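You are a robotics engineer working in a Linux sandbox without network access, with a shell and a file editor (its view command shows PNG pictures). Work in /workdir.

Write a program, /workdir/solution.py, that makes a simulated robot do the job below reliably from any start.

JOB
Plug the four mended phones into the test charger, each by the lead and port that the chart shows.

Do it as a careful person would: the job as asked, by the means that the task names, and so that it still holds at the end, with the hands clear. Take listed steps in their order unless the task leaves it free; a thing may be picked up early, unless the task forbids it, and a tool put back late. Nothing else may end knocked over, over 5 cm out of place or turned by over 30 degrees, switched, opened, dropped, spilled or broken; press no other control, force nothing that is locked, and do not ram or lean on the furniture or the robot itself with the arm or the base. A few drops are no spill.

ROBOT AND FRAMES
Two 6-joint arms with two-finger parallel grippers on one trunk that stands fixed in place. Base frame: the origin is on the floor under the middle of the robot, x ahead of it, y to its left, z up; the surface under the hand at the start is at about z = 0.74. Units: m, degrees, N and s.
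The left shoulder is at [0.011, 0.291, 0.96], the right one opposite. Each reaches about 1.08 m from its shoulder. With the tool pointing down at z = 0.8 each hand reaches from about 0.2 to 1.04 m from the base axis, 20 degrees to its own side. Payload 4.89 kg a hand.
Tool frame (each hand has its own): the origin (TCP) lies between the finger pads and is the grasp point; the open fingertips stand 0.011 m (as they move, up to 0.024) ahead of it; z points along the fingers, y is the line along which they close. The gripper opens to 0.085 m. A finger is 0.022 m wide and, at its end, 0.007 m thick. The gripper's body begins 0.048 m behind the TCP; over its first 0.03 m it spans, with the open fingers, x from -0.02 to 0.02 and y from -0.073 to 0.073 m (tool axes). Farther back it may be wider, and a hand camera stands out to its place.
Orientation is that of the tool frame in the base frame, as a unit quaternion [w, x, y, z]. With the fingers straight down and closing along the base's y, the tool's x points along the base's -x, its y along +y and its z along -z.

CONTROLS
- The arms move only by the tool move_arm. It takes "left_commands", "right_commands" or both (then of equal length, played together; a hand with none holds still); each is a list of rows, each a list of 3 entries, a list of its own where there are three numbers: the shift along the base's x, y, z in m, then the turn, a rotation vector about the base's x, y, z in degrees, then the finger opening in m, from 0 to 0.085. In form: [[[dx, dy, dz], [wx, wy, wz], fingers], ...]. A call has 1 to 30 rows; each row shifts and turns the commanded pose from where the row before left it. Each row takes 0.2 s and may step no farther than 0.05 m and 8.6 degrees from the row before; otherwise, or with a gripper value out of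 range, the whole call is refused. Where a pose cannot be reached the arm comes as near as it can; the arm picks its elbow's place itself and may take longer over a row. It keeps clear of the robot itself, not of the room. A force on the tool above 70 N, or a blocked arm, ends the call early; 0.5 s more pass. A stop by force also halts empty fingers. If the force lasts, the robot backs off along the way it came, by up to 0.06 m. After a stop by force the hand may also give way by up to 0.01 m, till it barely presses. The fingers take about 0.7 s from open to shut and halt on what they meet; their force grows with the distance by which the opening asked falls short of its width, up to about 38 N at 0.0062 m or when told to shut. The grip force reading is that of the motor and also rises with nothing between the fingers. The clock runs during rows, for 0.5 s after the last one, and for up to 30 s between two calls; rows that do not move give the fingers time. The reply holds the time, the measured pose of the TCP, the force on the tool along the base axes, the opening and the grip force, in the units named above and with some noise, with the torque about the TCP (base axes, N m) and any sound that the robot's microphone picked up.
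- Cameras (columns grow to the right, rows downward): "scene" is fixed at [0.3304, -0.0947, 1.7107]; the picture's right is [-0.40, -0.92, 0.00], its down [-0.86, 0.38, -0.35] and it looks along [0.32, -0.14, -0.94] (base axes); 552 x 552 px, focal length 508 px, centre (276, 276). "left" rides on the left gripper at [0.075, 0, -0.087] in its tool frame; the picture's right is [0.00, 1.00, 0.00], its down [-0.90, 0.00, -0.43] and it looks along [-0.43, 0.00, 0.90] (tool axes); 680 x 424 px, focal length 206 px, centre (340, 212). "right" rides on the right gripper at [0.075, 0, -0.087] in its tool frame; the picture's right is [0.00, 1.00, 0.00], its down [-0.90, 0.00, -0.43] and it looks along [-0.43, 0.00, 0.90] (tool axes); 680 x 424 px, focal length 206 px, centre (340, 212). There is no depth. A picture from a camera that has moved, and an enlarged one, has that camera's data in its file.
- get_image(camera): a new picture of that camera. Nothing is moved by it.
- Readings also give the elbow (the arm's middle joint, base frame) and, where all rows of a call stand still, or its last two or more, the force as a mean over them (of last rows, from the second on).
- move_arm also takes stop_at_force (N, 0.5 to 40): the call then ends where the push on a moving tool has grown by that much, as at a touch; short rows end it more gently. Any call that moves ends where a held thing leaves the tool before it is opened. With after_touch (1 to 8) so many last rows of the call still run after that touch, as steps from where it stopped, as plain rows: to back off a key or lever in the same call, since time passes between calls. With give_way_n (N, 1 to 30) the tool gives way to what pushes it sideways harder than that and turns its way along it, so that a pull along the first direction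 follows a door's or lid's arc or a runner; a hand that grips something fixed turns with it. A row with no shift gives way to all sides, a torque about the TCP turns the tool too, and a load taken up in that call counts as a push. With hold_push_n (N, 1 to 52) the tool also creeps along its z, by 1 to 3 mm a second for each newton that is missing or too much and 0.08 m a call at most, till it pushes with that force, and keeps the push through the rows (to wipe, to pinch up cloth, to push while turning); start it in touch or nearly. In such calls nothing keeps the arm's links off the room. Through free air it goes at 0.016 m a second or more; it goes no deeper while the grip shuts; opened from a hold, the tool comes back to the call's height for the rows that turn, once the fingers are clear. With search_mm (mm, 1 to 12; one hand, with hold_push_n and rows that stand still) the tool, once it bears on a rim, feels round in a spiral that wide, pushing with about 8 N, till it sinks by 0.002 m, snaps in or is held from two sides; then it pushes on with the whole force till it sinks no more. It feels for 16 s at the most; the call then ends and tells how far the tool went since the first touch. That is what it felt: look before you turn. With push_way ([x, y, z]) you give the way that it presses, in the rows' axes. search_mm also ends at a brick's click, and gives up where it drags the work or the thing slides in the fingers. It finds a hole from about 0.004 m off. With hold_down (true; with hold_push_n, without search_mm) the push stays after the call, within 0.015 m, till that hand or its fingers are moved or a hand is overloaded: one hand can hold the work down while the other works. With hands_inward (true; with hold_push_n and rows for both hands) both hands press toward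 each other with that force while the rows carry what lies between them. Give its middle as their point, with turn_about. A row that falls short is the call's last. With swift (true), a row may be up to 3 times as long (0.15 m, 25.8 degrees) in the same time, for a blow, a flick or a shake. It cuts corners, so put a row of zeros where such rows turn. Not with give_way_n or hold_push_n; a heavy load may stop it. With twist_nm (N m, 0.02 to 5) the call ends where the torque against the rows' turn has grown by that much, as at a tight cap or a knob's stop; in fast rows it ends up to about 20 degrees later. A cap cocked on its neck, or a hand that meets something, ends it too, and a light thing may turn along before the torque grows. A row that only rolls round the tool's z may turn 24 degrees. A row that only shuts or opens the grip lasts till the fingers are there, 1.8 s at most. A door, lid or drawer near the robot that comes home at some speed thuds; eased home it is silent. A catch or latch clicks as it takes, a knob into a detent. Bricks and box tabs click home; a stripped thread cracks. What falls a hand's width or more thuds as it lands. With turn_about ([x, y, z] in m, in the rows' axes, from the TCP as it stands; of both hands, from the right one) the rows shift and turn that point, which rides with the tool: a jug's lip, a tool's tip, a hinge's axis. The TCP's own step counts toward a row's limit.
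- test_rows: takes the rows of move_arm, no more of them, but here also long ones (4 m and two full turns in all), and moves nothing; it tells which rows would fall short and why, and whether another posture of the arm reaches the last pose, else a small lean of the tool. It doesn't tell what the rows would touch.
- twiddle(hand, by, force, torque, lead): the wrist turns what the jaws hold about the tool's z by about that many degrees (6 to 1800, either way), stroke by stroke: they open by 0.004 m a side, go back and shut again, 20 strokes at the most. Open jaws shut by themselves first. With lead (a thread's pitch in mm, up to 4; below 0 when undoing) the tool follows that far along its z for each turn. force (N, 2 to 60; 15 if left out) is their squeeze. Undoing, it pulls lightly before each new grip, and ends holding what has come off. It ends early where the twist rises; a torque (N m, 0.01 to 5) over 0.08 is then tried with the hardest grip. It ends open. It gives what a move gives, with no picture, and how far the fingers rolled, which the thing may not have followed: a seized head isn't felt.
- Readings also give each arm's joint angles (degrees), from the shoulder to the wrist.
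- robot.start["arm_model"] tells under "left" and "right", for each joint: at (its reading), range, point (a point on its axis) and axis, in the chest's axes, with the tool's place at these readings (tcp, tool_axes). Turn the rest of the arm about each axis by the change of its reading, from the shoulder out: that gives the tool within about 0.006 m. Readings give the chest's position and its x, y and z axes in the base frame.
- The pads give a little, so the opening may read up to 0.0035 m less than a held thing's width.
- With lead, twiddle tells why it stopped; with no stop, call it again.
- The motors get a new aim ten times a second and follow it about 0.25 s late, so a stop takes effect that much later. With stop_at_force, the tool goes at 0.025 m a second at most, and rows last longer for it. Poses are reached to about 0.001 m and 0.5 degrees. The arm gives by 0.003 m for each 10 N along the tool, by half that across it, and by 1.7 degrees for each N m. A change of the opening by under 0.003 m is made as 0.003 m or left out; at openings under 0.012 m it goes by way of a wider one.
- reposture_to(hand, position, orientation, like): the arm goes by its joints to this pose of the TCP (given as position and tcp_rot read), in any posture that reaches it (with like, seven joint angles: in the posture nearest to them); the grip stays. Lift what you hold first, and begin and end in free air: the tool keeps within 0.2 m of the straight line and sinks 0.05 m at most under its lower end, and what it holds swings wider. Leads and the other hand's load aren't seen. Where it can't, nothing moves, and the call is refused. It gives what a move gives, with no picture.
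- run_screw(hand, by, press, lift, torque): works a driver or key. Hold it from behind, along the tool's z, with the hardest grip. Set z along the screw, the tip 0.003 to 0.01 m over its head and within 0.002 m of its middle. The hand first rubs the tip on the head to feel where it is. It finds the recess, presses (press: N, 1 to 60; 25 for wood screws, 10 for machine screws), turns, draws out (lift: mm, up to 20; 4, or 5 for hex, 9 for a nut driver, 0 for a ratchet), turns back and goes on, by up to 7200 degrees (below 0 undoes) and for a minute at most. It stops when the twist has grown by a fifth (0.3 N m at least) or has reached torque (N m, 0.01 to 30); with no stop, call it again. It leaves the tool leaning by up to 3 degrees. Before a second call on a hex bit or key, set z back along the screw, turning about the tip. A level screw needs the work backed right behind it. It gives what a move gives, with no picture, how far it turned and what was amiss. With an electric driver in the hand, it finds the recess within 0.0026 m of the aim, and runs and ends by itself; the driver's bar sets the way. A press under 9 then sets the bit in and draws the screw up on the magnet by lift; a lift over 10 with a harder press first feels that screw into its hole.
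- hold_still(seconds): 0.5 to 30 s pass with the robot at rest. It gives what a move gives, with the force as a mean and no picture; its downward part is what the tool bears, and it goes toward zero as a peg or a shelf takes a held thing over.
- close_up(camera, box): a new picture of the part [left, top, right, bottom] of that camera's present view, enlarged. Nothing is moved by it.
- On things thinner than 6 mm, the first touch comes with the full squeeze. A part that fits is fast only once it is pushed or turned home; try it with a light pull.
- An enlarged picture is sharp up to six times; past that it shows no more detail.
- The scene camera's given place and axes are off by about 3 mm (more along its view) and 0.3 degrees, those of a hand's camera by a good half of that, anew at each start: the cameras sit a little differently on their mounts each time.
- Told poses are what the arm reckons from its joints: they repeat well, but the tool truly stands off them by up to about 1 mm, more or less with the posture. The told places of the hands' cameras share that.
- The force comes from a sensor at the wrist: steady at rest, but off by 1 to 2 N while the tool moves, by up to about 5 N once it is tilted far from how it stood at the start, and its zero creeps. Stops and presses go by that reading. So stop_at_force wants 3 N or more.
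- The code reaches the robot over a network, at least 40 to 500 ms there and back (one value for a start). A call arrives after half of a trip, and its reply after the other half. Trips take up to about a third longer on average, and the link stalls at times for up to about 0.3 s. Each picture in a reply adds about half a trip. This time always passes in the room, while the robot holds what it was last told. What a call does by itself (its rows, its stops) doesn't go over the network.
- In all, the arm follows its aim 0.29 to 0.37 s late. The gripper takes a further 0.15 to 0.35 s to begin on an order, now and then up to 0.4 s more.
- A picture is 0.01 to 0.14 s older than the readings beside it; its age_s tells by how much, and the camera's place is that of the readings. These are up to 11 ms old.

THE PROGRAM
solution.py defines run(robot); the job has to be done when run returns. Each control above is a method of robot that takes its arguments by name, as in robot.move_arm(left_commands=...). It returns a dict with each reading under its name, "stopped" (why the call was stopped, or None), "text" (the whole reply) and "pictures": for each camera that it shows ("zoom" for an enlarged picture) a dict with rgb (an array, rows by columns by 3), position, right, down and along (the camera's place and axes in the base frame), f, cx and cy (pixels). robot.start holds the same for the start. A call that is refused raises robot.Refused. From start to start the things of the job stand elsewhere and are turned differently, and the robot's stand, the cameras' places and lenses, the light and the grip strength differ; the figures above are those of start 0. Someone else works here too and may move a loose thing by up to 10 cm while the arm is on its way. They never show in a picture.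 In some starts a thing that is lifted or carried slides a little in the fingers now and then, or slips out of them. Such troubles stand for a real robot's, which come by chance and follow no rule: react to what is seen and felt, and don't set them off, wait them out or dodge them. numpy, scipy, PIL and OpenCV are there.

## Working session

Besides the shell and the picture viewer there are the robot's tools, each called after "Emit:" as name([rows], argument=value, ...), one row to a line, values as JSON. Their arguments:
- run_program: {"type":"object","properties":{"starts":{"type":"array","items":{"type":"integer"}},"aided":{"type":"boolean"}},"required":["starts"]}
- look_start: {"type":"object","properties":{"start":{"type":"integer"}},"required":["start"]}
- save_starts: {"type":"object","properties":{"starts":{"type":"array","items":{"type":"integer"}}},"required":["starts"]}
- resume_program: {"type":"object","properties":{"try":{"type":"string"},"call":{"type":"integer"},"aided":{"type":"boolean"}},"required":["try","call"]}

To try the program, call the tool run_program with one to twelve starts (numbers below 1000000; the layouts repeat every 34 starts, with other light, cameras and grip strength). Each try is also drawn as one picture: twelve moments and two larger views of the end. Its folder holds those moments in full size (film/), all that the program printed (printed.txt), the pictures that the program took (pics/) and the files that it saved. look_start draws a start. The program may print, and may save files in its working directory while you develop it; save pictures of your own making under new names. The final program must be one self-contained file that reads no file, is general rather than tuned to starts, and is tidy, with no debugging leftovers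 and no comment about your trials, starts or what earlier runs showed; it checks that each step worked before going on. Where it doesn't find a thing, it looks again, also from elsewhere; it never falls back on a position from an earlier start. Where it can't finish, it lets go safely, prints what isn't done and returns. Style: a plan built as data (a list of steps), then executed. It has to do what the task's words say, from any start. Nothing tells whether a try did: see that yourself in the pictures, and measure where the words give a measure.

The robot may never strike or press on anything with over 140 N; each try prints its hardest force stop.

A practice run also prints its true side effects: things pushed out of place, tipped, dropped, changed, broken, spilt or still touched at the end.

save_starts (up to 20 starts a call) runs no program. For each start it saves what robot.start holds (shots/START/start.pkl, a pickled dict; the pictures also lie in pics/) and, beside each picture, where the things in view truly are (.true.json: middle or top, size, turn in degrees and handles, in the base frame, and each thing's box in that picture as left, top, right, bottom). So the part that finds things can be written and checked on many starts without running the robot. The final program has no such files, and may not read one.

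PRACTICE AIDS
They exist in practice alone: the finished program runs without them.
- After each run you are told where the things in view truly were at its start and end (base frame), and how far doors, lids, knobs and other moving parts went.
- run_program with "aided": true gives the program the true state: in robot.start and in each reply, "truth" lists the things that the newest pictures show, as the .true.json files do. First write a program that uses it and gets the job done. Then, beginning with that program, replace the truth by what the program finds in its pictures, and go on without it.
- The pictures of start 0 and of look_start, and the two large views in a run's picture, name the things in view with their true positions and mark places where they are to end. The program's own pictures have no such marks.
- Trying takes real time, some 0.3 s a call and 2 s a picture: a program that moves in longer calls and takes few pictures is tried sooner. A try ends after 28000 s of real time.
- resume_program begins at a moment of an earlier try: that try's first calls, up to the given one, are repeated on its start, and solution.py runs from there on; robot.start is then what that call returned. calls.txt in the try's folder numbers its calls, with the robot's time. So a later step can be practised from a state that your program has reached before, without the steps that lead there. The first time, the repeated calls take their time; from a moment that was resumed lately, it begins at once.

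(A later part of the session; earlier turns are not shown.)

```bash
cd /workdir; cat src/e_arm.py src/f_grasp.py dbg.py dev.py build.py
```

```text
# ---------------------------------------------------------------- arms

class ArmModel:
    """The kinematics of one arm, from its description in the first readings."""
    JOINTS = [0, 1, 3, 4, 5, 6]
    ELBOW_UP = np.array([0.0, 30, 90, 160, 90, 0])

    def __init__(self, start, side):
        model = start["arm_model"][side]
        chest = Pose(np.array(start["chest position"]), np.array(start["chest axes"]).T)
        self.rest = np.array(model["at"])[self.JOINTS]
        self.limits = np.array(model["range"])[self.JOINTS]
        self.points = chest.place(np.array(model["point"])[self.JOINTS])
        self.axes = unit(np.array(model["axis"])[self.JOINTS] @ chest.R.T)
        self.tool = chest @ Pose(np.array(model["tcp"]), Rotation.from_matrix(np.array(model["tool_axes"]).T).as_matrix())

    def forward(self, joints):
        """The tool's pose, and a point and the direction of each joint's axis."""
        link, points, axes = Pose(np.zeros(3), np.eye(3)), [], []
        turns = Rotation.from_rotvec(self.axes * np.radians(joints - self.rest)[:, None]).as_matrix()
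        for point, axis, rotation in zip(self.points, self.axes, turns):
            points.append(link.place(point))
            axes.append(link.R @ axis)
            link = link @ Pose(point - rotation @ point, rotation)
        return link @ self.tool, np.array(points), np.array(axes)

    def solve(self, goal):
        """The joint angles for a pose, or None; the last one may lie beyond its limit."""
        joints = self.ELBOW_UP.copy()
        for _ in range(50):
            tool, points, axes = self.forward(joints)
            miss = np.r_[goal.p - tool.p, 0.3 * np.cross(tool.R[:, 2], goal.R[:, 2])]
            if np.linalg.norm(miss) < 2e-4 and tool.R[:, 2] @ goal.R[:, 2] > 0:
                joints[5] += turn_between(tool.R, goal.R) @ axes[5]
                joints[5] = (joints[5] + 180) % 360 - 180
                within = (joints > self.limits[:, 0] + 3) & (joints < self.limits[:, 1] - 3)
                return joints if within[:5].all() else None
            across = np.eye(3) - np.outer(tool.R[:, 2], tool.R[:, 2])
            jacobian = np.vstack([np.cross(axes, tool.p - points).T, 0.3 * across @ axes.T])[:, :5]
            change = np.linalg.solve(jacobian.T @ jacobian + 1e-5 * np.eye(5), jacobian.T @ miss)
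            joints[:5] += np.degrees(change * min(1, 0.35 / np.abs(change).max()))
        return None

    def nearest_roll(self, goal, now=0.0):
        """The pose rolled, if need be, into the range of the last joint, which is at now; and its joints."""
        joints = self.solve(goal)
        if joints is None:
            return None, None
        if abs(joints[5] - now) > 320:
            joints[5] -= 360 * np.sign(joints[5])
        roll = np.clip(joints[5], *(self.limits[5] + [1.5, -1.5])) - joints[5]
        return Pose(goal.p, turn(self.forward(joints)[2][5], roll) @ goal.R), joints + roll * np.eye(6)[5]


def finger_boxes(tool, opening):
    """The two fingers, the one toward the tool's y first."""
    return [Box(tool.shifted(tool.R @ [0, side * (opening / 2 + 0.005), FINGER_REACH - 0.025]),
                np.array([FINGER_WIDTH, 0.01, 0.05])) for side in (1, -1)]


class Arm:
    """One arm with its gripper and its camera."""

    def __init__(self, robot, side):
        self.robot, self.side = robot, side
        self.model = ArmModel(robot.start, side)
        self.reading = robot.start
        self.opening = min(self.width, 0.085)
        self.calibration = Calibration()
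        self.lens = View(robot.start["pictures"][side], self.calibration)
        self.camera = self.pose.inverse() @ self.lens.told

    @property
    def pose(self):
        w, *xyz = self.reading[f"{self.side}_tcp_rot"]
        return Pose(np.array(self.reading[f"{self.side}_position"]), Rotation.from_quat([*xyz, w]).as_matrix())

    @property
    def width(self):
        return self.reading[f"{self.side}_width"]

    @property
    def joints(self):
        return np.array(self.reading[f"{self.side}_joint angles"])[ArmModel.JOINTS]

    def heard(self, sound):
        return sound in str(self.reading.get("heard"))

    def play(self, steps, **options):
        """Run (shift, turn) steps; tell whether something stopped them."""
        rows = [[np.asarray(shift, float).tolist(), np.asarray(rotation, float).tolist(), float(self.opening)]
                for shift, rotation in steps]
        for first in range(0, len(rows), 30):
            try:
                self.reading = self.robot.move_arm(**{f"{self.side}_commands": rows[first:first + 30]}, **options)
            except self.robot.Refused as refusal:
                raise Trouble(f"a move was refused: {refusal}") from None
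            if self.reading.get("heard") not in (None, "snap") or "as much as was asked" not in (self.reading["stopped"] or "as much as was asked"): note("  arm", self.reading.get("heard"), str(self.reading["stopped"])[:110])  #dbg
            if self.reading["stopped"]:
                return True
        return False

    def orientations_to(self, goal, end, count):
        """Orientations on the way to a pose; large turns go the way that the joints allow."""
        start = self.pose.R
        whole = turn_between(start, goal.R)
        if np.linalg.norm(whole) < 30:
            count = max(count, int(np.linalg.norm(whole) / 7) + 1)
            return [Rotation.from_rotvec(np.radians(whole) * k / count).as_matrix() @ start for k in range(1, count + 1)]
        for rows in range(count, count + 100, 2):
            way = [self.model.forward(joints)[0].R for joints in np.linspace(self.joints, end, rows + 1)[1:-1]] + [goal.R]
            if max(np.linalg.norm(turn_between(*pair)) for pair in zip([start, *way], way)) < 8:
                return way
        raise Trouble("a turn cannot be made")

    def move(self, goal, speed=0.2, opening=None, guard=None):
        """Go straight to a pose; with a guard, stop where the force grows by that much."""
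        if opening is not None:
            self.opening = opening
        start = self.pose
        goal, end = self.model.nearest_roll(goal, self.joints[5])
        if goal is None:
            raise Trouble("a pose is out of reach")
        way = self.orientations_to(goal, end, int(np.linalg.norm(goal.p - start.p) / (speed * ROW_TIME)) + 1)
        steps = [((goal.p - start.p) / len(way), turn_between(*pair)) for pair in zip([start.R, *way], way)]
        stopped = self.play(steps + [STILL], **({"stop_at_force": guard} if guard else {}))
        if stopped or np.linalg.norm(goal.p - self.pose.p) > 0.008:
            note("  short", goal.p, self.pose.p, self.joints)  #dbg
            raise Trouble(f"the {self.side} hand was held up on its way")

    def shift(self, by, **options):
        self.move(self.pose.shifted(np.asarray(by, float)), **options)

    def nudge(self, by):
        count = int(np.linalg.norm(by) / 0.01) + 1
        self.play([(np.asarray(by) / count, np.zeros(3))] * count + [STILL])

    def settle(self, goal):
        """Come down to a pose by steps, evening out the arm's small errors on the way."""
        self.move(goal.shifted(0.006 * Z), speed=0.08)
        for count in (2, 3, 4):
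            self.nudge((goal.p - self.pose.p) * [1, 1, 0] / count - 0.002 * Z)

    def feel(self, by, force, speed):
        """Creep along a line till the force grows by so much; tell whether it did."""
        count = int(np.linalg.norm(by) / (speed * ROW_TIME)) + 1
        return self.play([(np.asarray(by) / count, np.zeros(3))] * count, stop_at_force=force)

    def grip(self, opening):
        self.opening = opening
        self.play([STILL] * 3)

    def aim_camera(self, place, orientation, **options):
        """Bring the camera to a place, with the tool in this orientation."""
        self.move(Pose(place - orientation @ self.camera.p, orientation), **options)

    def picture(self):
        return View(self.robot.get_image(camera=self.side)["pictures"][self.side], self.calibration)

    def close_up(self, target, half_height):
        """An enlarged picture that shows so much to either side of a point, or a little more."""
        self.lens.camera = self.pose @ self.camera
        size = np.array(self.lens.rgb.shape[1::-1])
        half = size * np.clip(half_height / self.lens.pixel_size(target) / size[1], 1 / 12, 1 / 2)
        middle = np.clip(self.lens.project(target), half, size - half)
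        box = np.round([*(middle - half), *(middle + half)]).astype(int).tolist()
        picture = self.robot.close_up(camera=self.side, box=box)["pictures"]["zoom"]
        return View(picture, self.calibration, finger_boxes(self.pose, self.width))

    def pose_in(self, view):
        """The tool's pose at the moment of one of its camera's pictures."""
        return view.told @ self.camera.inverse()


# ---------------------------------------------------------------- grasps

@dataclass
class Grasp:
    """Where the tool closes, from what opening, and how wide the thing between the fingers is."""
    pose: Pose
    opening: float
    width: float
    cost: float

    def backed_off(self, distance):
        return self.pose.shifted(-distance * self.pose.R[:, 2])


def hand_balls(opening):
    """Balls (x, y, z, radius) in the tool's frame that fill the hand; the fingertips' corners first."""
    half, tip = opening / 2, FINGER_WIDTH / 2
    finger = [(x * tip, half + y, FINGER_REACH, 0) for x in (-1, 1) for y in (0, 0.007)]
    linkage = [(x * 0.008, half + y, z, radius) for x in (-1, 1)
               for y, z, radius in ((0.005, 0.012, 0.004), (0.01, -0.002, 0.005), (0.022, -0.028, 0.009),
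                                    (0.04, -0.05, 0.012), (0.048, -0.068, 0.012))]
    body = [(0, 0, -z, 0.043) for z in (0.09, 0.13, 0.17, 0.22, 0.27)] + [(0.081, 0, -0.1, 0.02), (-0.05, 0, -0.108, 0.026)]
    return np.array([(x, side * y, z, radius) for x, y, z, radius in finger + linkage for side in (-1, 1)] + body)


class Workplace:
    """What the hand must keep clear of, as boxes about the charger."""

    def __init__(self, charger, phones):
        def box(low, high):
            return Box(charger.shifted(charger.R @ (np.add(low, high) / 2)), np.subtract(high, low))

        rack, _, top = charger.local(phones).mean(axis=0)
        table = -CHARGER_SIZE[2]
        self.table = charger.p[2] + table
        self.fixtures = [
            box((PORT_BEHIND_MIDDLE - 0.0305, -0.094, table), (0.0245 - PORT_BEHIND_MIDDLE, 0.094, 0)),
            box((-0.013, -0.112, table), (0.007, 0.112, table + 0.006)),
            box((rack - 0.028, -0.178, table), (rack + 0.028, 0.178, table + 0.006)),
            box((rack - 0.012, -0.165, table), (rack + 0.012, 0.165, table + 0.05)),
            box((rack - 0.007, -0.157, table), (rack + 0.007, 0.157, top)),
        ]
        self.surroundings = [
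            box((rack + 0.06, -0.6, table), (0.6, 0.8, 0.4)),
            box((-0.21, 0.255, table), (0.05, 0.6, table + 0.008)),
            box((-0.21, 0.264, table), (0.05, 0.6, table + 0.032)),
            box((-1, -1, -1), (1, -0.44, 1)),
        ]

    def clearance(self, model, tool, joints, opening):
        """The least room about the hand and the wrist; the fingertips may touch the table."""
        balls = hand_balls(opening)
        middles = np.vstack([tool.place(balls[:, :3]), model.forward(joints)[1][3:5]])
        radii = np.r_[balls[:, 3], 0.065, 0.06]
        return min(np.min(middles[8:, 2] - radii[8:]) - self.table + 0.002,
                   *(np.min(box.distance(middles) - radii) for box in self.fixtures + self.surroundings))


def in_the_way(tool, opening, points, radii):
    """How deep the closing fingers would cut into these balls, but for the nearest two."""
    if len(points) < 3:
        return -0.01
    swept = Box(tool.shifted(tool.R[:, 2] * (FINGER_REACH - 0.03)), np.array([FINGER_WIDTH, opening + 0.015, 0.06]))
    return float(np.sort(radii - swept.distance(points))[-3])


def lowest_fingertip(tool, opening):
    return tool.place(hand_balls(opening)[:8, :3])[:, 2].min()


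def best_grasp(grasps, model, workplace, points, radii):
    """The cheapest grasp that the arm can reach and that is free of fixtures and cords."""
    for grasp in grasps:
        grasp.cost += 1000 * max(in_the_way(grasp.pose, grasp.opening, points, radii) + 0.0015, 0)
    for grasp in sorted(grasps, key=lambda grasp: grasp.cost):
        if in_the_way(grasp.pose, grasp.opening, points, radii) > 0.0005:
            continue
        grasp.pose, joints = model.nearest_roll(grasp.pose)
        if joints is None or workplace.clearance(model, grasp.pose, joints, grasp.opening) < 0.002:
            continue
        hover = grasp.backed_off(HOVER)
        joints = model.solve(hover)
        if joints is not None and workplace.clearance(model, hover, joints, grasp.opening) > 0.005:
            return grasp
    return None


def hold_of(shape, lean):
    """The pose in the tool's frame of a plug that is held at this lean, its front left free."""
    length, _, thickness = shape.body
    orientation = turn(Y, -90) @ tool_frame(0, lean)
    foremost, deepest = (orientation @ [side * FINGER_WIDTH / 2, 0, FINGER_REACH] for side in (1, -1))
    return Pose(np.array([length / 2 - 0.003 - foremost[0], 0, thickness / 2 + 0.002 - deepest[2]]), orientation).inverse()


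def level_frame(place, direction):
    """A frame with its x along a direction and its y level."""
    across = unit(np.cross(Z + 0.001 * X, direction))
    return Pose(place, np.column_stack([direction, across, np.cross(direction, across)]))


def plugging_grasps(plug, table):
    """Grasps across a plug's width, from its cord's side, that leave its front free for the socket."""
    width = plug.shape.body[1]
    level = level_frame(plug.pose.p, plug.pose.R[:, 0])
    _, across, up = plug.pose.R[:, 1] @ level.R
    roll = (np.degrees(np.arctan2(up, across)) + 90) % 180 - 90
    grasps = []
    for slant, lean, room, rise in product(range(-32, 33, 8), plug.shape.leans, (0.012, 0.006), (0, 0.0035)):
        frame = level @ Pose(np.zeros(3), turn(X, 180 + slant))
        tool = frame @ hold_of(plug.shape, lean).inverse()
        rise = max((table - lowest_fingertip(tool, width + room)) / max(-frame.R[2, 2], 0.1), rise)
        if rise < 0.0055 and abs(roll - slant) < 26:
            cost = (plug.shape.leans[0] - lean) / 4 + ((roll - slant) / 14) ** 2 + 1500 * max(rise - 0.002, 0) + (room < 0.01)
            grasps.append(Grasp(tool.shifted(-rise * frame.R[:, 2]), width + room, width, cost))
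    return grasps


def pinches(place, direction, width, table, cost):
    """Grasps from above of something long that lies along this direction."""
    grasps = []
    for way, lean, room in product((0, 180), (0, -20, 20), (0.014, 0.008)):
        heading = (heading_of(direction) + way + 180) % 360 - 180
        orientation = tool_frame(heading, lean)
        tool = Pose(place - orientation[:, 2] * (FINGER_REACH - 0.005), orientation)
        tool = tool.shifted(Z * max(table - lowest_fingertip(tool, width), 0))
        grasps.append(Grasp(tool, width + room, width, cost + abs(lean) / 10 + abs(heading) / 180 + (room < 0.01)))
    return grasps


def cord_grasps(plug, points, radii, table):
    """Grasps of the cord near a plug."""
    cord = points[radii < 0.0028]
    rear = plug.pose.place([-plug.shape.body[0] / 2 - plug.shape.sleeve, 0, 0])
    place, direction, grasps = rear, -plug.pose.R[:, 0], []
    for count in range(14):
        near = cord[np.linalg.norm(cord - (place + 0.008 * direction), axis=1) < 0.005]
        if len(near) < 2:
            place = place + 0.008 * direction
            continue
        direction, place = unit(direction + unit(near.mean(axis=0) - place)), near.mean(axis=0)
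        if abs(direction[2]) < 0.8:
            grasps += pinches(place, direction, 2 * CORD_RADIUS, table, 5 + 0.4 * count)
    return grasps



# ---- debug helpers
import pickle, time as _time
np.set_printoptions(precision=4, suppress=True, linewidth=200)
_D = {"n": 0, "truth": {}}
def note(*a):
    with open("log.txt", "a") as f: print(*a, file=f)
def clock(arm): return arm.reading["time"], round(_time.process_time()), _D.get("calls")
def _slim(o):
    if isinstance(o, View):
        return dict(view=True, rgb=np.clip(o.rgb, 0, 255).astype(np.uint8), cam=(o.camera.p, o.camera.R), f=o.f, centre=o.centre,
                    blinds=[(b.pose.p, b.pose.R, b.size) for b in o.blinds])
    if isinstance(o, Pose): return dict(pose=True, p=o.p, R=o.R)
    if isinstance(o, (list, tuple)): return [_slim(x) for x in o]
    return o
def keep(name, obj):
    _D["n"] += 1
    pickle.dump((_slim(obj), dict(_D["truth"])), open(f"k{_D['n']:03d}_{name}.pkl", "wb")); note("  kept", _D["n"], name)
def tell(plug):
    R = plug.pose.R
    s = f"{plug.shape.name} p{plug.pose.p} head {heading_of(R[:,0]):.0f} pitch {np.degrees(np.arcsin(R[2,0])):.0f} roll {np.degrees(np.arcsin(abs(R[2,1]))):.0f}"
    ts = [t for n, t in _D["truth"].items() if n.endswith("plug")]
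    if ts:
        t = min(ts, key=lambda t: np.linalg.norm(np.array(t["centre"]) - plug.pose.p))
        c = plug.pose.place([0.001 if plug.shape is WIDE else -0.00075, 0, 0])
        s += f" | {t['name']} err {(1000*(c-t['centre'])).round(1)}"
    return s
def draw(view, colour, plug, size=300):
    im = np.ascontiguousarray(np.clip(view.rgb, 0, 255).astype(np.uint8)[:, :, ::-1])
    c = view.project(plug.pose.p); h = 0.04 / view.pixel_size(plug.pose.p); k = size / (2 * h)
    M = np.array([[k, 0, size / 2 - k * c[0]], [0, k, size / 2 - k * c[1]]])
    im = cv2.warpAffine(im, M, (size, size), flags=cv2.INTER_CUBIC)
    px = np.stack(np.meshgrid(np.arange(size), np.arange(size)), -1).reshape(-1, 2)
    g = outline_gaps(plug.shape, plug.pose, view, view.rays((px - size / 2) / k + c)).reshape(size, size)
    cs, _ = cv2.findContours((g < 0).astype(np.uint8), cv2.RETR_LIST, cv2.CHAIN_APPROX_NONE)
    cv2.drawContours(im, cs, -1, (0, 255, 0), 1)
    cv2.circle(im, tuple(((view.project(plug.tip) - c) * k + size / 2).astype(int).tolist()), 2, (255, 0, 255), -1)
    return im
def show(name, views, colour, plug):
    _D["n"] += 1
    cv2.imwrite(f"s{_D['n']:03d}_{name}.png", np.hstack([draw(v, colour, plug) for v in views]))
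import signal, faulthandler
def _bark(*a): raise RuntimeError("watchdog: computing for too long")
class watched:
    CAP = 1500
    def __init__(s, robot):
        s._r = robot; s.start = robot.start; s.Refused = robot.Refused; s._see(robot.start); _D["calls"] = 0; s._t0 = _time.time(); s._hang = open('hang.txt', 'w')
        try: signal.signal(signal.SIGVTALRM, _bark); s._sig = True
        except ValueError: s._sig = False
        s._arm()
    def _arm(s):
        if s._sig: signal.setitimer(signal.ITIMER_VIRTUAL, 90)
        faulthandler.dump_traceback_later(900, exit=True, file=s._hang)
    def _see(s, r):
        t = r.get("truth")
        if t:
            for x in (t if isinstance(t, list) else t["things"]): _D["truth"][x["name"]] = x
        return r
    def __getattr__(s, n):
        def call(**k):
            _D["calls"] += 1
            if _time.time() - s._t0 > s.CAP: raise RuntimeError("watchdog: real time is up")
            s._arm()
            return s._see(getattr(s._r, n)(**k))
        return call
import glob,pickle,sys,time,os,json
sys.path.insert(0,"/workdir")
src=''.join(open(f).read() for f in sorted(glob.glob('/workdir/src/*.py')))
open('/workdir/tmp/all_src.py','w').write(src)
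exec(compile(src,'/workdir/tmp/all_src.py','exec'))
np.set_printoptions(precision=4, suppress=True, linewidth=170)
def LV(run,n,cal=None): return View(pickle.load(open(f'/workdir/runs/{run}/{n}.pkl','rb'))[0],cal or Calibration())
def paint(v):
    im=np.clip(v.rgb,0,255).astype(np.uint8)[:,:,::-1]//2
    for c,col in zip(LEAD_COLOURS,((0,255,255),(255,128,0),(0,140,255),(0,0,255))): im[v.masks[c]]=col
    return np.ascontiguousarray(im)
exec(open('/workdir/dbg.py').read())
def note(*a): print(*a)
def _fat(o):
    if isinstance(o,dict) and o.get('view'):
        v=View.__new__(View); v.rgb=o['rgb'].astype(np.float32); v.camera=v.told=Pose(*o['cam']); v.f=o['f']; v.strictness=1.0; v.centre=o['centre']; v.blinds=[Box(Pose(p,R),s) for p,R,s in o['blinds']]; return v
    if isinstance(o,dict) and o.get('pose'): return Pose(o['p'],o['R'])
    if isinstance(o,list): return [_fat(x) for x in o]
    return o
def K(f):
    o,t=pickle.load(open(f,'rb')); _D['truth']=t; return _fat(o)
SH={'wide':WIDE,'slim':SLIM}
import glob,sys
src=''.join(open(f).read() for f in sorted(glob.glob('/workdir/src/*.py')))
if 'final' in sys.argv:
    src=''.join(l for l in src.splitlines(True) if not l.rstrip().endswith('#dbg'))
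else:
    src+=open('/workdir/dbg.py').read()
    for f in sys.argv[1:]: src+=open(f).read()
compile(src,'solution.py','exec')
open('/workdir/solution.py','w').write(src)
print(len(src.splitlines()),'lines')
```

```bash
cd /workdir; cat runs/014_start1/log.txt | cut -c1-220
```

```text
charger [ 0.8276 -0.1628  0.776 ]
fixture (array([ 0.8255, -0.1649,  0.7764]), np.float64(0.016258579493602092), array([[ 0.9027, -0.0419,  0.8863],
       [ 0.9026, -0.124 ,  0.8863],
       [ 0.9026, -0.206 ,  0.8863],
       [ 0.9025, -0.2879,  0.8863]]), array([-1.6737, -0.9536, -0.7497,  0.1611, -0.0579, -0.1441]))
chart [(1, 'yellow', 'pink'), (2, 'blue', 'white'), (3, 'orange', 'green'), (4, 'red', 'black')]
sight left port 1 [-0.6413 -0.8999  1.0622]
sight left the pink phone [-0.9297 -0.5714  0.9839]
sight left port 2 [-0.7297 -0.7964  1.1115]
sight left the white phone [-0.5761 -0.6481  0.8281]
sight left port 3 [-0.7862 -0.7186  1.1535]
sight left the green phone [-1.3296 -0.4476  1.1746]
sight left port 4 [-0.8879 -0.7114  1.2866]
sight left the black phone [-1.1013 -0.5018  1.0993]
sight right the green phone [-0.1368  0.3941 -0.324 ]
sight right the black phone [-0.056   0.5476 -0.1238]
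sight right the pink phone [-0.1272  0.409  -0.2985]
sight right the white phone [-0.1278  0.5861 -0.2921]
sight right port 4 [-0.085   0.275  -0.1328]
sight right port 3 [-0.1825  0.5725 -0.2949]
sight right port 2 [-0.1754  0.6706 -0.2818]
sight right port 1 [-0.218   0.4535 -0.3448]
burdens [('yellow', (0, True, 0)), ('blue', (0, True, 0)), ('orange', (0, True, 0)), ('red', (0, True, 1))]
STEP the yellow lead into port 1 0 (73.4, 5, 48)
  kept 1 survey
  spot [ 0.7172 -0.0725  0.7451] 0.1 0.38 wide p[ 0.7172 -0.0724  0.7454] head -4 pitch -4 roll 3 | wide yellow plug err [ 0.2 -0.4  0.3]
  spot [ 0.7121 -0.1222  0.7448] 0.22 0.16 wide p[ 0.7126 -0.1218  0.7439] head -6 pitch 0 roll 52 | slim yellow plug err [ 0.6  0.1 -0.1]
  spot [ 0.7018 -0.0713  0.7466] 0.11 0.36 wide p[ 0.7171 -0.0723  0.7455] head -4 pitch -3 roll 12 | wide yellow plug err [ 0.1 -0.4  0.4]
  grasp (np.float64(1.1), 0.023)
  hover 0.06 wide p[ 0.7173 -0.0724  0.7454] head -5 pitch -4 roll 4 | wide yellow plug err [ 0.3 -0.4  0.3]
  closed 0.0172 [-0.614   0.7525 -0.2492]
  kept 4 inspect
  tilt [-0.   0.1  0. ]
  inspect [0.03 0.11] [ 0.9  0.6 -0.5] [-0.  0.  0.]  wide yellow plug err [-0.6 -0.5 -0.9]
  push 20 [10.3  0.1 -0.3] snap 0.0172
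  seated 0.05 [ 0.3162  0.1013 -0.1143]
burdens [('yellow', (0, False, 0)), ('blue', (0, True, 0)), ('orange', (0, True, 0)), ('red', (0, True, 0))]
STEP the yellow lead into the pink phone 0 (151.8, 11, 83)
  kept 7 survey
  spot [ 0.7088 -0.0904  0.7468] 0.15 1.0 slim p[ 0.7075 -0.0909  0.7473] head -159 pitch -2 roll 37 | slim yellow plug err [-0.8  0.4 -0.7]
  grasp (np.float64(5.1), 0.019)
  hover 0.09 slim p[ 0.7076 -0.091   0.7475] head -159 pitch -2 roll 37 | slim yellow plug err [-0.7  0.3 -0.5]
  closed 0.0151 [-0.2777 -0.1035 -1.5829]
  kept 10 inspect
  tilt [-0.  -3.6 -0. ]
  inspect [0.13 0.59] [-0.3  0.6  1.4] [-0.1 -0.  -0. ]  slim yellow plug err [ 1.3 -0.1 -0.5]
  push 20 [0.7 0.4 0.1] None 0.0151
  push 20 [ 0.7  0.4 -0.8] None 0.0151
  push 20 [ 0.8 -0.3  1.4] None 0.0151
  push 20 [ 0.6  0.3 -2. ] None 0.0151
  push 20 [ 0.6 -0.1  2.1] None 0.0151
  kept 12 inspect
  tilt [ 0.  -4.4 -0. ]
  inspect [0.14 0.67] [ 0.1 -0.1 -0.1] [ 0.1 -0.1 -0. ]  slim yellow plug err [ 0.8 -0.5 -0.4]
  push 20 [ 0.9  0.1 -0.1] None 0.0151
  push 20 [1.  0.9 0.1] None 0.0151
  push 20 [ 0.8 -1.1 -0.1] None 0.0151
  push 20 [ 0.9 -0.2 -2.6] None 0.0151
  push 20 [0.9 0.6 1.8] None 0.0151
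  TROUBLE the plug does not go in
burdens [('yellow', (0, False, 0)), ('blue', (0, True, 0)), ('orange', (0, True, 0)), ('red', (0, True, 0))]
STEP the yellow lead into the pink phone 1 (295.3, 15, 155)
  kept 14 survey
  spot [ 0.7103 -0.0861  0.7475] 0.2 1.0 slim p[ 0.7082 -0.0867  0.7481] head -161 pitch -7 roll 63 | slim yellow plug err [-1.1  0.5  0.2]
  spot [ 0.8261 -0.0981  0.809 ] 0.42 1.0 slim p[ 0.823  -0.0979  0.8017] head -164 pitch -72 roll 1 | wide yellow plug err [-3.7  1.2 13.4]
  grasp None
  lay_out 0.008 0.1 52 [-0.2092 -0.0183 -0.036 ]
  closed 0.0081 [0.4672 0.3388 0.1941]
burdens [('yellow', (0, False, 0)), ('blue', (0, True, 0)), ('orange', (0, True, 0)), ('red', (0, True, 0))]
STEP the yellow lead into the pink phone 2 (333.9, 16, 175)
  kept 16 survey
  spot [ 0.6291 -0.1088  0.7446] 0.16 1.0 slim p[ 0.6283 -0.1088  0.7456] head -148 pitch -4 roll 2 | slim yellow plug err [-0.   0.6  0.6]
  spot [ 0.8249 -0.0978  0.8096] 0.41 1.0 slim p[ 0.8224 -0.099   0.8013] head -154 pitch -70 roll 2 | wide yellow plug err [-3.4  0.1 13. ]
  spot [ 0.8385 -0.0784  0.8256] 0.5 1.0 slim p[ 0.8393 -0.0778  0.8229] head 62 pitch -36 roll 38 | wide yellow plug err [13.  20.7 34.3]
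  grasp (np.float64(2.1), 0.025)
  hover 0.07 slim p[ 0.6285 -0.1088  0.7455] head -148 pitch -3 roll 1 | slim yellow plug err [0.1 0.6 0.6]
  closed 0.0135 [-0.0889 -0.1344 -0.8437]
  kept 19 inspect
  tilt [-0.5 -0.9  0. ]
  inspect [0.12 0.63] [-0.1  0.4  0. ] [-0.4 -0.   0. ]  slim yellow plug err [-0.5 -0.2 -0.1]
  push 20 [ 2.9  0.4 -0.3] None 0.0135
  push 34 [7.8 0.4 0.1] snap 0.0133
  seated 0.15 [-0.6051  0.0466 -0.4698]
burdens [('blue', (0, True, 0)), ('orange', (0, True, 0)), ('red', (0, True, 0))]
STEP the blue lead into port 2 0 (405.5, 20, 210)
  kept 22 survey
  spot [ 0.7582 -0.1739  0.7441] 0.07 0.34 wide p[ 0.7586 -0.174   0.7444] head -6 pitch -0 roll 2 | wide blue plug err [-0.4 -0.1  0.4]
  spot [ 0.7534 -0.2238  0.744 ] 0.24 0.09 wide p[ 0.7537 -0.2232  0.7426] head -5 pitch -4 roll 50 | slim blue plug err [ 0.7  0.7 -1.4]
  grasp (np.float64(0.7), 0.029)
  hover 0.07 wide p[ 0.7587 -0.1741  0.7443] head -6 pitch -1 roll 2 | wide blue plug err [-0.3 -0.2  0.3]
  closed 0.0172 [-0.095   0.7338 -0.3597]
  kept 25 inspect
  tilt [-0.2  0.5  0. ]
  inspect [0.04 0.08] [ 0.8  0.8 -0.7] [-0.3  0.   0. ]  wide blue plug err [-1.  -0.3 -1.2]
  push 20 [10.1  0.5 -0.4] snap 0.0172
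  seated 0.06 [0.5201 0.0072 0.0407]
burdens [('blue', (0, False, 0)), ('orange', (0, True, 0)), ('red', (0, True, 0))]
STEP the blue lead into the white phone 0 (481.8, 25, 244)
  kept 28 survey
  spot [ 0.6952 -0.1322  0.7467] 0.17 1.0 slim p[ 0.6942 -0.1327  0.7469] head -151 pitch -1 roll 65 | slim blue plug err [-1.1 -0.4 -0.1]
  grasp None
  lay_out 0.008 0.2 52 [-0.21   0.    -0.036]
  closed 0.0081 [-0.4393 -0.1764  0.212 ]
burdens [('blue', (0, False, 0)), ('orange', (0, True, 0)), ('red', (0, True, 0))]
STEP the blue lead into the white phone 1 (520.6, 26, 264)
  kept 30 survey
  spot [ 0.6296 -0.1524  0.7476] 0.09 1.0 slim p[ 0.6293 -0.1524  0.7474] head -163 pitch -2 roll 85 | slim blue plug err [-1.  -0.2  0.5]
  grasp None
  lay_out 0.008 0.1 -52 [-0.21   0.    -0.036]
  closed 0.0081 [-0.2668 -0.3152 -0.2235]
burdens [('blue', (0, False, 0)), ('orange', (0, True, 0)), ('red', (0, True, 0))]
STEP the blue lead into the white phone 2 (558.8, 28, 284)
  kept 32 survey
  spot [ 0.6227 -0.137   0.7458] 0.08 1.0 slim p[ 0.6222 -0.1371  0.746 ] head -160 pitch 0 roll 13 | slim blue plug err [-0.1  0.2 -0. ]
  spot [ 0.8236 -0.1419  0.809 ] 0.35 1.0 slim p[ 0.8225 -0.1426  0.7959] head -166 pitch -79 roll 3 | wide blue plug err [-3.4  0.4  8.7]
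  grasp (np.float64(0.9), 0.025)
  hover 0.05 slim p[ 0.6222 -0.1372  0.746 ] head -160 pitch 1 roll 21 | slim blue plug err [-0.1  0.1 -0. ]
  closed 0.0151 [ 0.685   0.8892 -0.3199]
  kept 35 inspect
  tilt [ 0.  -3.9 -0. ]
  inspect [0.12 1.07] [-0.2  1.4 -0.4] [ 0. -0. -0.]  slim blue plug err [-0.5  0.8 -0.5]
  push 20 [1.2 0.3 0.1] None 0.0151
  push 20 [ 1.1  0.4 -0.5] None 0.0151
  push 20 [0.6 0.6 1.4] None 0.0151
  push 20 [ 8.   0.9 -1.8] snap 0.0133
  seated 0.13 [ 0.194   0.3334 -0.3537]
burdens [('orange', (0, True, 0)), ('red', (0, True, 0))]
STEP the orange lead into port 3 0 (643.6, 30, 327)
  kept 38 survey
  spot [ 0.7687 -0.3478  0.7443] 0.06 0.35 wide p[ 0.7699 -0.3476  0.7441] head 11 pitch 1 roll 7 | wide orange plug err [-0.1  0.6  0.1]
  spot [ 0.7796 -0.3969  0.7432] 0.19 0.09 wide p[ 0.7798 -0.3969  0.7429] head 11 pitch 0 roll 66 | slim orange plug err [ 0.8  0.3 -1.1]
  grasp (np.float64(1.6), 0.029)
  hover 0.07 wide p[ 0.77   -0.3475  0.7441] head 11 pitch 0 roll 5 | wide orange plug err [-0.1  0.7  0.1]
  closed 0.0169 [-0.1113 -0.0874 -0.263 ]
  kept 41 inspect
  tilt [ 0.1 -1.2 -0. ]
  inspect [0.07 0.13] [ 1.   0.7 -1.1] [ 0.1 -0.1 -0. ]  wide orange plug err [-0.9  0.2 -0.4]
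  push 20 [10.3  0.2 -0.4] snap 0.0172
  seated 0.11 [ 0.0626  0.3158 -0.1151]
burdens [('orange', (0, False, 0)), ('red', (0, True, 0))]
STEP the orange lead into the green phone 0 (720.1, 35, 361)
  kept 44 survey
  spot [ 0.6423 -0.2919  0.7446] 0.09 1.0 slim p[ 0.6419 -0.2923  0.7447] head -117 pitch 2 roll 4 | slim orange plug err [-0.8  0.3  0.7]
  grasp (np.float64(0.2), 0.025)
  hover 0.07 slim p[ 0.6419 -0.2924  0.7447] head -117 pitch 2 roll 3 | slim orange plug err [-0.8  0.3  0.7]
  closed 0.0133 [ 0.4718 -0.4345  0.5059]
  kept 47 inspect
  tilt [ 0.1 -1.4 -0. ]
  inspect [0.08 0.41] [ 0.8  0.6 -0. ] [ 0.1 -0.  -0. ]  slim orange plug err [-0.2 -0.3 -0.3]
  push 20 [ 7.6 -0.1 -0.2] snap 0.0127
  seated 0.13 [-0.0594 -0.1116 -3.2325]
burdens [('orange', (0, False, 0)), ('red', (0, True, 0))]
STEP the orange lead into the green phone 1 (788.9, 37, 396)
  kept 50 survey
  TROUBLE its plug is not to be seen
burdens [('orange', (0, False, 0)), ('red', (0, True, 0))]
STEP the orange lead into the green phone 2 (799.8, 38, 404)
  kept 51 survey
  spot [ 0.9024 -0.288   0.8964] 0.11 1.0 slim p[ 0.9021 -0.2879  0.898 ] head 15 pitch -88 roll 0 | slim orange plug err [-0.9  0.1 -0.2]
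  TROUBLE its plug is not to be seen
burdens [('orange', (1, False, 0)), ('red', (0, True, 0))]
STEP the red lead into port 4 0 (811.3, 39, 412)
  kept 52 survey
  spot [0.7353 0.0149 0.7451] 0.07 0.32 wide p[0.7363 0.0152 0.7449] head 20 pitch -1 roll 1 | wide red plug err [-0.8  0.5  0.8]
  spot [ 0.7539 -0.0316  0.7439] 0.24 0.08 wide p[ 0.7541 -0.0319  0.7424] head 17 pitch -7 roll 55 | slim red plug err [ 0.1  0.4 -1.7]
  grasp (np.float64(0.0), 0.029)
  hover 0.06 wide p[0.7364 0.0152 0.7448] head 20 pitch -1 roll 1 | wide red plug err [-0.7  0.6  0.8]
  closed 0.0172 [-1.8399  0.3686  0.756 ]
  kept 55 inspect
  tilt [-0.3  1.4  0. ]
  inspect [0.04 0.19] [ 1.3  0.4 -0.2] [-0.2  0.   0. ]  wide red plug err [-0.6  0.2 -0.3]
  push 20 [ 9.8  0.  -0. ] snap 0.0172
  seated 0.05 [ 0.2039 -0.1518  0.0961]
burdens [('orange', (1, False, 1)), ('red', (0, False, 0))]
STEP the red lead into the black phone 0 (889.2, 43, 447)
  kept 58 survey
  spot [ 0.7467 -0.0926  0.7487] 0.08 1.0 slim p[ 0.7463 -0.0923  0.749 ] head 130 pitch -27 roll 0 | slim red plug err [-0.3  0.2 -0.7]
  grasp (np.float64(0.0), 0.025)
  hover 0.08 slim p[ 0.7462 -0.0924  0.7492] head 130 pitch -27 roll 2 | slim red plug err [-0.3  0.1 -0.5]
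  closed 0.0133 [-0.5262 -0.5391  0.6326]
  kept 61 inspect
  tilt [0.1 0.  0. ]
  inspect [0.12 0.28] [-0.7  0.7 -0.2] [0.1 0.  0. ]  slim red plug err [-0.9  0.2  0.1]
  push 20 [7.1 0.2 0.2] snap 0.0127
  seated 0.14 [ 0.44    0.11   -0.4027]
burdens [('orange', (1, False, 0))]
STEP the orange lead into the green phone 3 (953.9, 45, 481)
  kept 64 survey
  TROUBLE its plug is not to be seen
burdens [('orange', (1, False, 0))]
STEP the orange lead into the green phone 4 (965.2, 46, 489)
  kept 65 survey
  TROUBLE its plug is not to be seen
burdens [('orange', (1, False, 0))]
STEP the orange lead into the green phone 5 (976.0, 46, 497)
  kept 66 survey
  spot [ 0.9023 -0.2879  0.896 ] 0.12 1.0 slim p[ 0.9022 -0.2877  0.8978] head 30 pitch -89 roll 1 | slim orange plug err [-0.9  0.3 -0.4]
  TROUBLE its plug is not to be seen
burdens [('orange', (2, False, 0))]
STEP the orange lead into the green phone 6 (987.7, 47, 505)
  kept 67 survey
  spot [ 0.9026 -0.2872  0.8941] 0.4 1.0 slim p[ 0.9064 -0.2862  0.8914] head 11 pitch -9 roll 7 | slim orange plug err [ 2.7  1.6 -7.5]
  TROUBLE its plug is not to be seen
burdens []
```

```bash
cd /workdir; for s in 0 10 31; do echo "=== $s"; grep -v "^sight\|kept\|^burdens\|^fixture\|^ *\[" runs/014_start$s/log.txt | cut -c1-170 | tail -n 62; done
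```

```text
=== 0
  seated 0.16 [-0.0091 -0.0273 -0.3053]
STEP the orange lead into port 3 0 (534.8, 23, 279)
  spot [ 0.5812 -0.2841  0.7449] 0.07 0.32 wide p[ 0.5824 -0.2844  0.7443] head -20 pitch 0 roll 9 | wide orange plug err [-0.7 -0.8  0.3]
  spot [ 0.5646 -0.3311  0.7444] 0.18 0.08 wide p[ 0.5656 -0.3317  0.7436] head -21 pitch 1 roll 70 | slim orange plug err [ 0.5 -1.1 -0.4]
  grasp (np.float64(1.5), 0.029)
  hover 0.08 wide p[ 0.5824 -0.2843  0.7444] head -20 pitch -0 roll 7 | wide orange plug err [-0.6 -0.6  0.4]
  closed 0.0171 [ 0.2239 -0.5062 -0.5205]
  tilt [-0.2 -1.2 -0. ]
  inspect [0.06 0.35] [ 0.5 -0.8 -0.1] [-0.2 -0.1  0. ]  wide orange plug err [-0.3  0.6 -0.4]
  push 20 [ 9.8 -0.3  0.9] snap 0.0171
  seated 0.12 [0.2083 0.3367 0.1364]
STEP the orange lead into the green phone 0 (607.8, 27, 313)
  spot [ 0.57   -0.1745  0.743 ] 0.34 1.0 slim p[ 0.5608 -0.1814  0.7397] head -146 pitch -11 roll 68 | slim orange plug err [ 2.4  0.1 -4.2]
  grasp None
  lay_out 0.008 0.2 52 [-0.21   0.    -0.036]
  closed 0.0129 [ 0.7887 -0.3394  0.5701]
  TROUBLE the fingers did not get what they were to take
STEP the orange lead into the green phone 1 (639.2, 28, 330)
  TROUBLE its plug is not to be seen
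STEP the orange lead into the green phone 2 (649.8, 29, 338)
  spot [ 0.7237 -0.1852  0.8101] 0.39 1.0 slim p[ 0.723  -0.1855  0.797 ] head -171 pitch -81 roll 2 | wide orange plug err [-2.9  1.5  8.7]
  TROUBLE its plug is not to be seen
STEP the red lead into port 4 0 (661.3, 30, 346)
  spot [0.7383 0.0641 0.7444] 0.07 0.34 wide p[0.7393 0.0643 0.7438] head 4 pitch -0 roll 2 | wide red plug err [-0.7  0.4 -0.2]
  spot [0.7426 0.0145 0.744 ] 0.25 0.1 wide p[0.7423 0.0149 0.742 ] head 6 pitch -8 roll 67 | slim red plug err [-0.7  1.  -2.1]
  grasp (np.float64(1.7), 0.029)
  hover 0.06 wide p[0.7395 0.0646 0.7434] head 4 pitch -0 roll 2 | wide red plug err [-0.5  0.7 -0.6]
  closed 0.0171 [-0.2274 -0.0834 -0.4143]
  tilt [-0.   0.2  0. ]
  inspect [0.05 0.34] [ 0.1 -0.6 -1.5] [-0.  0.  0.]  wide red plug err [-1.   0.1 -0.7]
  push 20 [ 9.7 -0.  -0.2] snap 0.0171
  seated 0.15 [ 0.0878  0.4092 -0.1358]
STEP the red lead into the black phone 0 (737.6, 34, 380)
  spot [ 0.5582 -0.1667  0.7476] 0.11 1.0 slim p[ 0.5573 -0.167   0.7474] head -167 pitch -7 roll 5 | slim red plug err [-1.  -0.9 -0.5]
  grasp None
  lay_out 0.0036 6.5 0 [-0.21   0.    -0.036]
  closed 0.0025 [0.9332 0.2164 0.9636]
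STEP the red lead into the black phone 1 (774.4, 35, 400)
  spot [ 0.5271 -0.2383  0.7438] 0.08 1.0 slim p[ 0.5261 -0.2387  0.7438] head -156 pitch 2 roll 2 | slim red plug err [-1.2 -0.4 -0.2]
  grasp (np.float64(1.5), 0.025)
  hover 0.06 slim p[ 0.5263 -0.2386  0.7439] head -156 pitch 2 roll 2 | slim red plug err [-1.1 -0.3 -0.1]
  closed 0.0132 [ 0.2535  0.1585 -0.4413]
  tilt [-0.2 -1.7 -0. ]
  inspect [0.06 0.45] [-0.5 -0.6 -0.8] [-0.2 -0.1 -0. ]  slim red plug err [-1.1  0.1  0.1]
  push 20 [ 7.3 -0.  -0.7] snap 0.0129
  seated 0.13 [-0.2183  0.3418 -0.6547]
STEP the orange lead into the green phone 3 (839.2, 38, 435)
  spot [ 0.5738 -0.176   0.7431] 0.39 1.0 slim p[ 0.5653 -0.183   0.7398] head -144 pitch -13 roll 68 | slim orange plug err [ 3.9  0.5 -4. ]
  TROUBLE its plug is not to be seen
STEP the orange lead into the green phone 4 (851.2, 39, 443)
  spot [ 0.5621 -0.1834  0.7437] 0.08 1.0 slim p[ 0.5611 -0.1838  0.744 ] head -149 pitch 2 roll 39 | slim orange plug err [-0.2 -0.4 -0.1]
  grasp None
  lay_out 0.008 0.2 52 [-0.21   0.    -0.036]
  closed 0.0132 [0.0661 0.0295 0.3701]
  TROUBLE the fingers did not get what they were to take
STEP the orange lead into the green phone 5 (881.2, 40, 460)
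  spot [ 0.5726 -0.1771  0.7439] 0.27 1.0 slim p[ 0.5614 -0.1838  0.7438] head -148 pitch -1 roll 10 | slim orange plug err [ 0.  -0.4 -1.2]
  spot [ 0.724  -0.1852  0.8115] 0.47 1.0 slim p[ 0.7229 -0.1853  0.8014] head -171 pitch -78 roll 2 | wide orange plug err [-2.9  1.7 13.1]
  TROUBLE its plug is not to be seen
STEP the orange lead into the green phone 6 (893.5, 42, 468)
  spot [ 0.5712 -0.1789  0.7422] 0.23 1.0 slim p[ 0.5616 -0.1836  0.7438] head -148 pitch -0 roll 19 | slim orange plug err [ 0.2 -0.2 -1.2]
  TROUBLE its plug is not to be seen
=== 10
  spot [ 0.7613 -0.2237  0.7439] 0.07 0.33 wide p[ 0.7618 -0.2239  0.7442] head -16 pitch 2 roll 19 | wide blue plug err [ 0.8 -0.2  0.3]
  spot [ 0.7485 -0.2722  0.7436] 0.23 0.09 wide p[ 0.7484 -0.2719  0.7432] head -16 pitch -1 roll 53 | slim blue plug err [ 1.4 -0.2 -0.9]
  grasp (np.float64(3.5), 0.029)
  hover 0.05 wide p[ 0.7618 -0.224   0.7442] head -16 pitch 1 roll 2 | wide blue plug err [ 0.8 -0.2  0.2]
  closed 0.0173 [-1.2025  0.0025 -0.2979]
  tilt [ 0.1 -0.3 -0. ]
  inspect [0.07 0.28] [-0.4 -0.2 -0.5] [-0.2 -0.   0. ]  wide blue plug err [ 0.1 -0.3 -0.8]
  push 20 [10.2  0.2 -0.6] snap 0.0169
  seated 0.11 [0.6385 0.5481 0.3101]
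STEP the blue lead into the white phone 0 (258.1, 20, 151)
  spot [ 0.6943 -0.184   0.7474] 0.09 1.0 slim p[ 0.6932 -0.1847  0.7474] head -148 pitch -1 roll 57 | slim blue plug err [ 0.8 -0.3 -0.5]
  grasp None
  lay_out 0.0036 6.9 0 [-0.2092 -0.0183 -0.036 ]
  closed 0.005 [-0.1073  0.2091  0.6172]
STEP the blue lead into the white phone 1 (291.1, 21, 171)
  spot [ 0.6259 -0.2147  0.7438] 0.09 1.0 slim p[ 0.6251 -0.2153  0.7436] head -156 pitch 1 roll 0 | slim blue plug err [-0.2 -1.  -0.4]
  grasp (np.float64(1.8), 0.025)
  hover 0.07 slim p[ 0.6252 -0.2151  0.7436] head -156 pitch 1 roll 1 | slim blue plug err [-0.1 -0.8 -0.4]
  closed 0.0133 [ 0.907   1.2293 -0.379 ]
  tilt [-0.1 -0.2  0. ]
  inspect [0.07 0.89] [-0.9 -0.  -0.5] [-0.2  0.   0. ]  slim blue plug err [ 0.8 -0.1  0.4]
  push 20 [ 6.5  0.2 -0.2] snap 0.0133
  seated 0.19 [0.2866 0.2269 0.7651]
STEP the orange lead into port 3 0 (348.5, 23, 206)
  spot [ 0.8008 -0.4169  0.7442] 0.06 0.36 wide p[ 0.8021 -0.4169  0.7439] head -3 pitch 0 roll 5 | wide orange plug err [ 1.1 -0.9 -0.1]
  spot [ 0.7997 -0.4671  0.7431] 0.23 0.08 wide p[ 0.7993 -0.4679  0.7424] head -7 pitch -3 roll 30 | slim orange plug err [ 2.3 -2.  -1.6]
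  grasp (np.float64(1.9), 0.029)
  hover 0.06 wide p[ 0.802  -0.4167  0.744 ] head -3 pitch 0 roll 4 | wide orange plug err [ 1.  -0.8  0. ]
  closed 0.0169 [-1.3069  0.861  -0.0216]
  tilt [ 0.1  0.4 -0. ]
  inspect [0.07 0.35] [-0.4 -0.  -0.7] [ 0.1  0.  -0. ]  wide orange plug err [ 0.7 -0.6 -0.6]
  push 20 [10.2  0.4  0. ] snap 0.0173
  seated 0.14 [0.3726 0.2603 0.1998]
STEP the orange lead into the green phone 0 (418.0, 28, 241)
  spot [ 0.6516 -0.3255  0.7435] 0.09 1.0 slim p[ 0.6506 -0.3256  0.7436] head -171 pitch -0 roll 36 | slim orange plug err [ 0.4 -0.5 -0.4]
  grasp None
  lay_out 0.013 0.0 0 [-0.21   0.    -0.036]
  closed 0.013 [ 0.5539 -0.6117 -0.5334]
STEP the orange lead into the green phone 1 (450.1, 30, 261)
  spot [ 0.6228 -0.2429  0.7419] 0.23 1.0 slim p[ 0.6178 -0.2416  0.7423] head 166 pitch -1 roll 24 | slim orange plug err [ 1.5 -1.8 -1.6]
  spot [ 0.8476 -0.2411  0.7659] 0.62 1.0 slim p[ 0.8382 -0.242   0.7714] head 6 pitch -39 roll 51 | wide orange plug err [ 11.6  -5.  -17.2]
  grasp (np.float64(5.8), 0.025)
  hover 0.11 slim p[ 0.6171 -0.241   0.7428] head 165 pitch 1 roll 23 | slim orange plug err [ 0.8 -1.2 -1.2]
  closed 0.0133 [ 0.9649  0.0097 -1.1723]
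  tilt [ 0.  -0.1  0. ]
  inspect [0.14 0.74] [ 1.5 -0.1 -4.7] [ 0. -0.  0.]  slim orange plug err [-2.7 -0.3 -1.4]
  push 20 [ 1.6 -0.2  0.1] None 0.013
  push 34 [13.1 -0.2 -1.2] None 0.013
  seated 0.77 [2.9739 1.6339 0.6819]
STEP the orange lead into the green phone 2 (512.4, 33, 296)
  spot [ 0.7947 -0.3593  0.7442] 0.11 1.0 slim p[ 0.7952 -0.3596  0.7442] head -19 pitch 3 roll 1 | slim orange plug err [ 0.5 -0.3  0.1]
  grasp None
  lay_out 0.0036 9.8 0 [-0.21   0.    -0.036]
  closed 0.0029 [-0.9537  0.2042 -0.0482]
  arm thud None
STEP the red lead into port 4 0 (551.7, 34, 317)
  spot [ 0.6978 -0.0206  0.7448] 0.09 0.34 wide p[ 0.698  -0.0195  0.7448] head 77 pitch 0 roll 2 | wide red plug err [ 0.2 -0.5 -0.2]
  spot [ 0.7051 -0.0487  0.7441] 0.32 0.1 wide p[ 0.7043 -0.0491  0.7456] head 44 pitch -26 roll 48 | slim red plug err [-0.1 -0.4  0.2]
  spot [ 0.6943 -0.0341  0.7499] 0.38 0.37 wide p[ 0.6975 -0.0266  0.7443] head -81 pitch -6 roll 3 | wide red plug err [-0.3 -9.6 -0.8]
  grasp None
  lay_out 0.017 4.2 0 [-0.07   0.246 -0.036]
  closed 0.0169 [ 0.4054  0.6289 -0.6482]
=== 31
  closed 0.0133 [-0.1058 -0.48   -0.4597]
  tilt [-0.  1.  0.]
  inspect [0.09 0.38] [ 1.2  0.5 -0.4] [-0.  0.  0.]  slim orange plug err [ 0.4  0.9 -0.2]
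  push 20 [ 1.  -0.3  0.9] None 0.0128
  push 20 [ 7.4  0.2 -0.5] snap 0.0128
  seated 0.14 [ 0.295  -0.0138 -3.7004]
STEP the orange lead into the green phone 1 (667.3, 35, 331)
  TROUBLE its plug is not to be seen
STEP the orange lead into the green phone 2 (678.4, 36, 339)
  spot [ 0.903  -0.2877  0.8987] 0.12 1.0 slim p[ 0.9029 -0.2877  0.8983] head 7 pitch -88 roll 0 | slim orange plug err [0.8 0.3 0. ]
  TROUBLE its plug is not to be seen
STEP the red lead into port 4 0 (690.0, 37, 347)
  spot [0.6884 0.0331 0.7445] 0.08 0.34 wide p[0.6891 0.0333 0.7447] head 10 pitch -0 roll 2 | wide red plug err [1.  0.5 0.7]
  spot [0.6785 0.0098 0.7446] 0.21 0.12 wide p[0.6789 0.01   0.7439] head 21 pitch 1 roll 75 | slim red plug err [ 1.8  1.4 -0.1]
  spot [0.6743 0.0098 0.7702] 0.48 0.56 wide p[0.6788 0.0121 0.7543] head -135 pitch -44 roll 8 | slim red plug err [0.3 2.6 9.6]
  grasp None
  lay_out 0.0036 9.7 0 [-0.07   0.246 -0.036]
  closed 0.0023 [ 0.2975  0.1838 -0.1397]
STEP the red lead into port 4 1 (739.7, 41, 368)
  spot [0.7552 0.019  0.7467] 0.06 0.35 wide p[0.7559 0.0191 0.7463] head 5 pitch -10 roll 1 | wide red plug err [0.9 0.2 0.1]
  spot [0.7127 0.0094 0.7438] 0.31 0.17 wide p[0.7137 0.0099 0.7449] head 21 pitch -27 roll 47 | slim red plug err [2.6 1.2 0.4]
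  grasp (np.float64(0.0), 0.029)
  hover 0.04 wide p[0.7557 0.019  0.7466] head 5 pitch -10 roll 0 | wide red plug err [0.6 0.  0.4]
  closed 0.0168 [ 0.8363 -0.2974 -0.7418]
  tilt [-0.1  0.6  0. ]
  inspect [0.06 0.28] [-0.6  0.3 -0.3] [-0.1  0.   0. ]  wide red plug err [-0.  -0.1  0.2]
  push 20 [ 9.5 -0.1 -0.5] snap 0.0171
  seated 0.06 [-0.1322 -0.1795 -0.5279]
STEP the red lead into the black phone 0 (816.7, 46, 402)
  spot [ 0.7168 -0.0683  0.748 ] 0.1 1.0 slim p[ 0.7165 -0.0671  0.7471] head 103 pitch -0 roll 89 | slim red plug err [0.7 0.1 0.1]
  grasp None
  lay_out 0.008 0.4 52 [-0.21   0.    -0.036]
  closed 0.0081 [0.1763 0.3339 0.5222]
STEP the red lead into the black phone 1 (857.2, 47, 422)
  spot [ 0.6224 -0.2373  0.7462] 0.11 1.0 slim p[ 0.6211 -0.2375  0.7466] head -172 pitch -3 roll 87 | slim red plug err [ 0.8  0.6 -0.3]
  TROUBLE its plug is not to be seen
STEP the red lead into the black phone 2 (868.5, 48, 430)
  spot [ 0.6216 -0.2374  0.7468] 0.17 1.0 slim p[ 0.621  -0.2374  0.7471] head -171 pitch -4 roll 50 | slim red plug err [0.8 0.7 0.1]
  grasp None
  lay_out 0.008 0.1 -52 [-0.21   0.    -0.036]
  closed 0.0081 [ 0.3515 -0.3677  0.0222]
  arm None stopped in row 3 (right hand): the arm was blocked (forearm on something outside); the commanded pose is now t
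  short [ 0.6167 -0.2847  0.7996] [ 0.6149 -0.2408  0.7768] [-15.1  36.7 114.  131.8  40.7 -24.1]
  TROUBLE the right hand was held up on its way
STEP the red lead into the black phone 3 (907.4, 49, 450)
  spot [ 0.6179 -0.2221  0.7461] 0.1 1.0 slim p[ 0.6157 -0.2222  0.7466] head -168 pitch -2 roll 88 | slim red plug err [ 0.4 -0.1 -0.4]
  grasp None
  lay_out 0.008 0.1 52 [-0.21   0.    -0.036]
  closed 0.0081 [ 0.7055  0.3118 -1.4248]
STEP the red lead into the black phone 4 (946.6, 50, 470)
  spot [ 0.6199 -0.2367  0.7463] 0.11 1.0 slim p[ 0.6171 -0.2368  0.7468] head -174 pitch -2 roll 87 | slim red plug err [-0.1  0.3 -0.2]
  TROUBLE its plug is not to be seen
STEP the red lead into the black phone 5 (958.1, 51, 478)
  spot [ 0.6179 -0.2368  0.7466] 0.17 1.0 slim p[ 0.6173 -0.2369  0.7466] head -173 pitch -3 roll 50 | slim red plug err [ 0.1  0.2 -0.4]
  grasp None
  lay_out 0.008 0.0 -52 [-0.21   0.    -0.036]
  closed 0.0081 [ 0.2759 -0.2781 -0.557 ]
  arm None stopped in row 3 (right hand): the arm was blocked (forearm on something outside); the commanded pose is now t
  short [ 0.6169 -0.2853  0.8003] [ 0.614  -0.2512  0.7756] [-16.3  36.8 113.7 129.6  40.8 -26.1]
  TROUBLE the right hand was held up on its way
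  arm None stopped in row 2 (right hand): the arm was blocked (forearm on something outside); the commanded pose is now t
  short [ 0.614  -0.2512  0.99  ] [ 0.6133 -0.2509  0.7835] [-16.2  35.7 113.8 128.7  40.8 -25.9]
```

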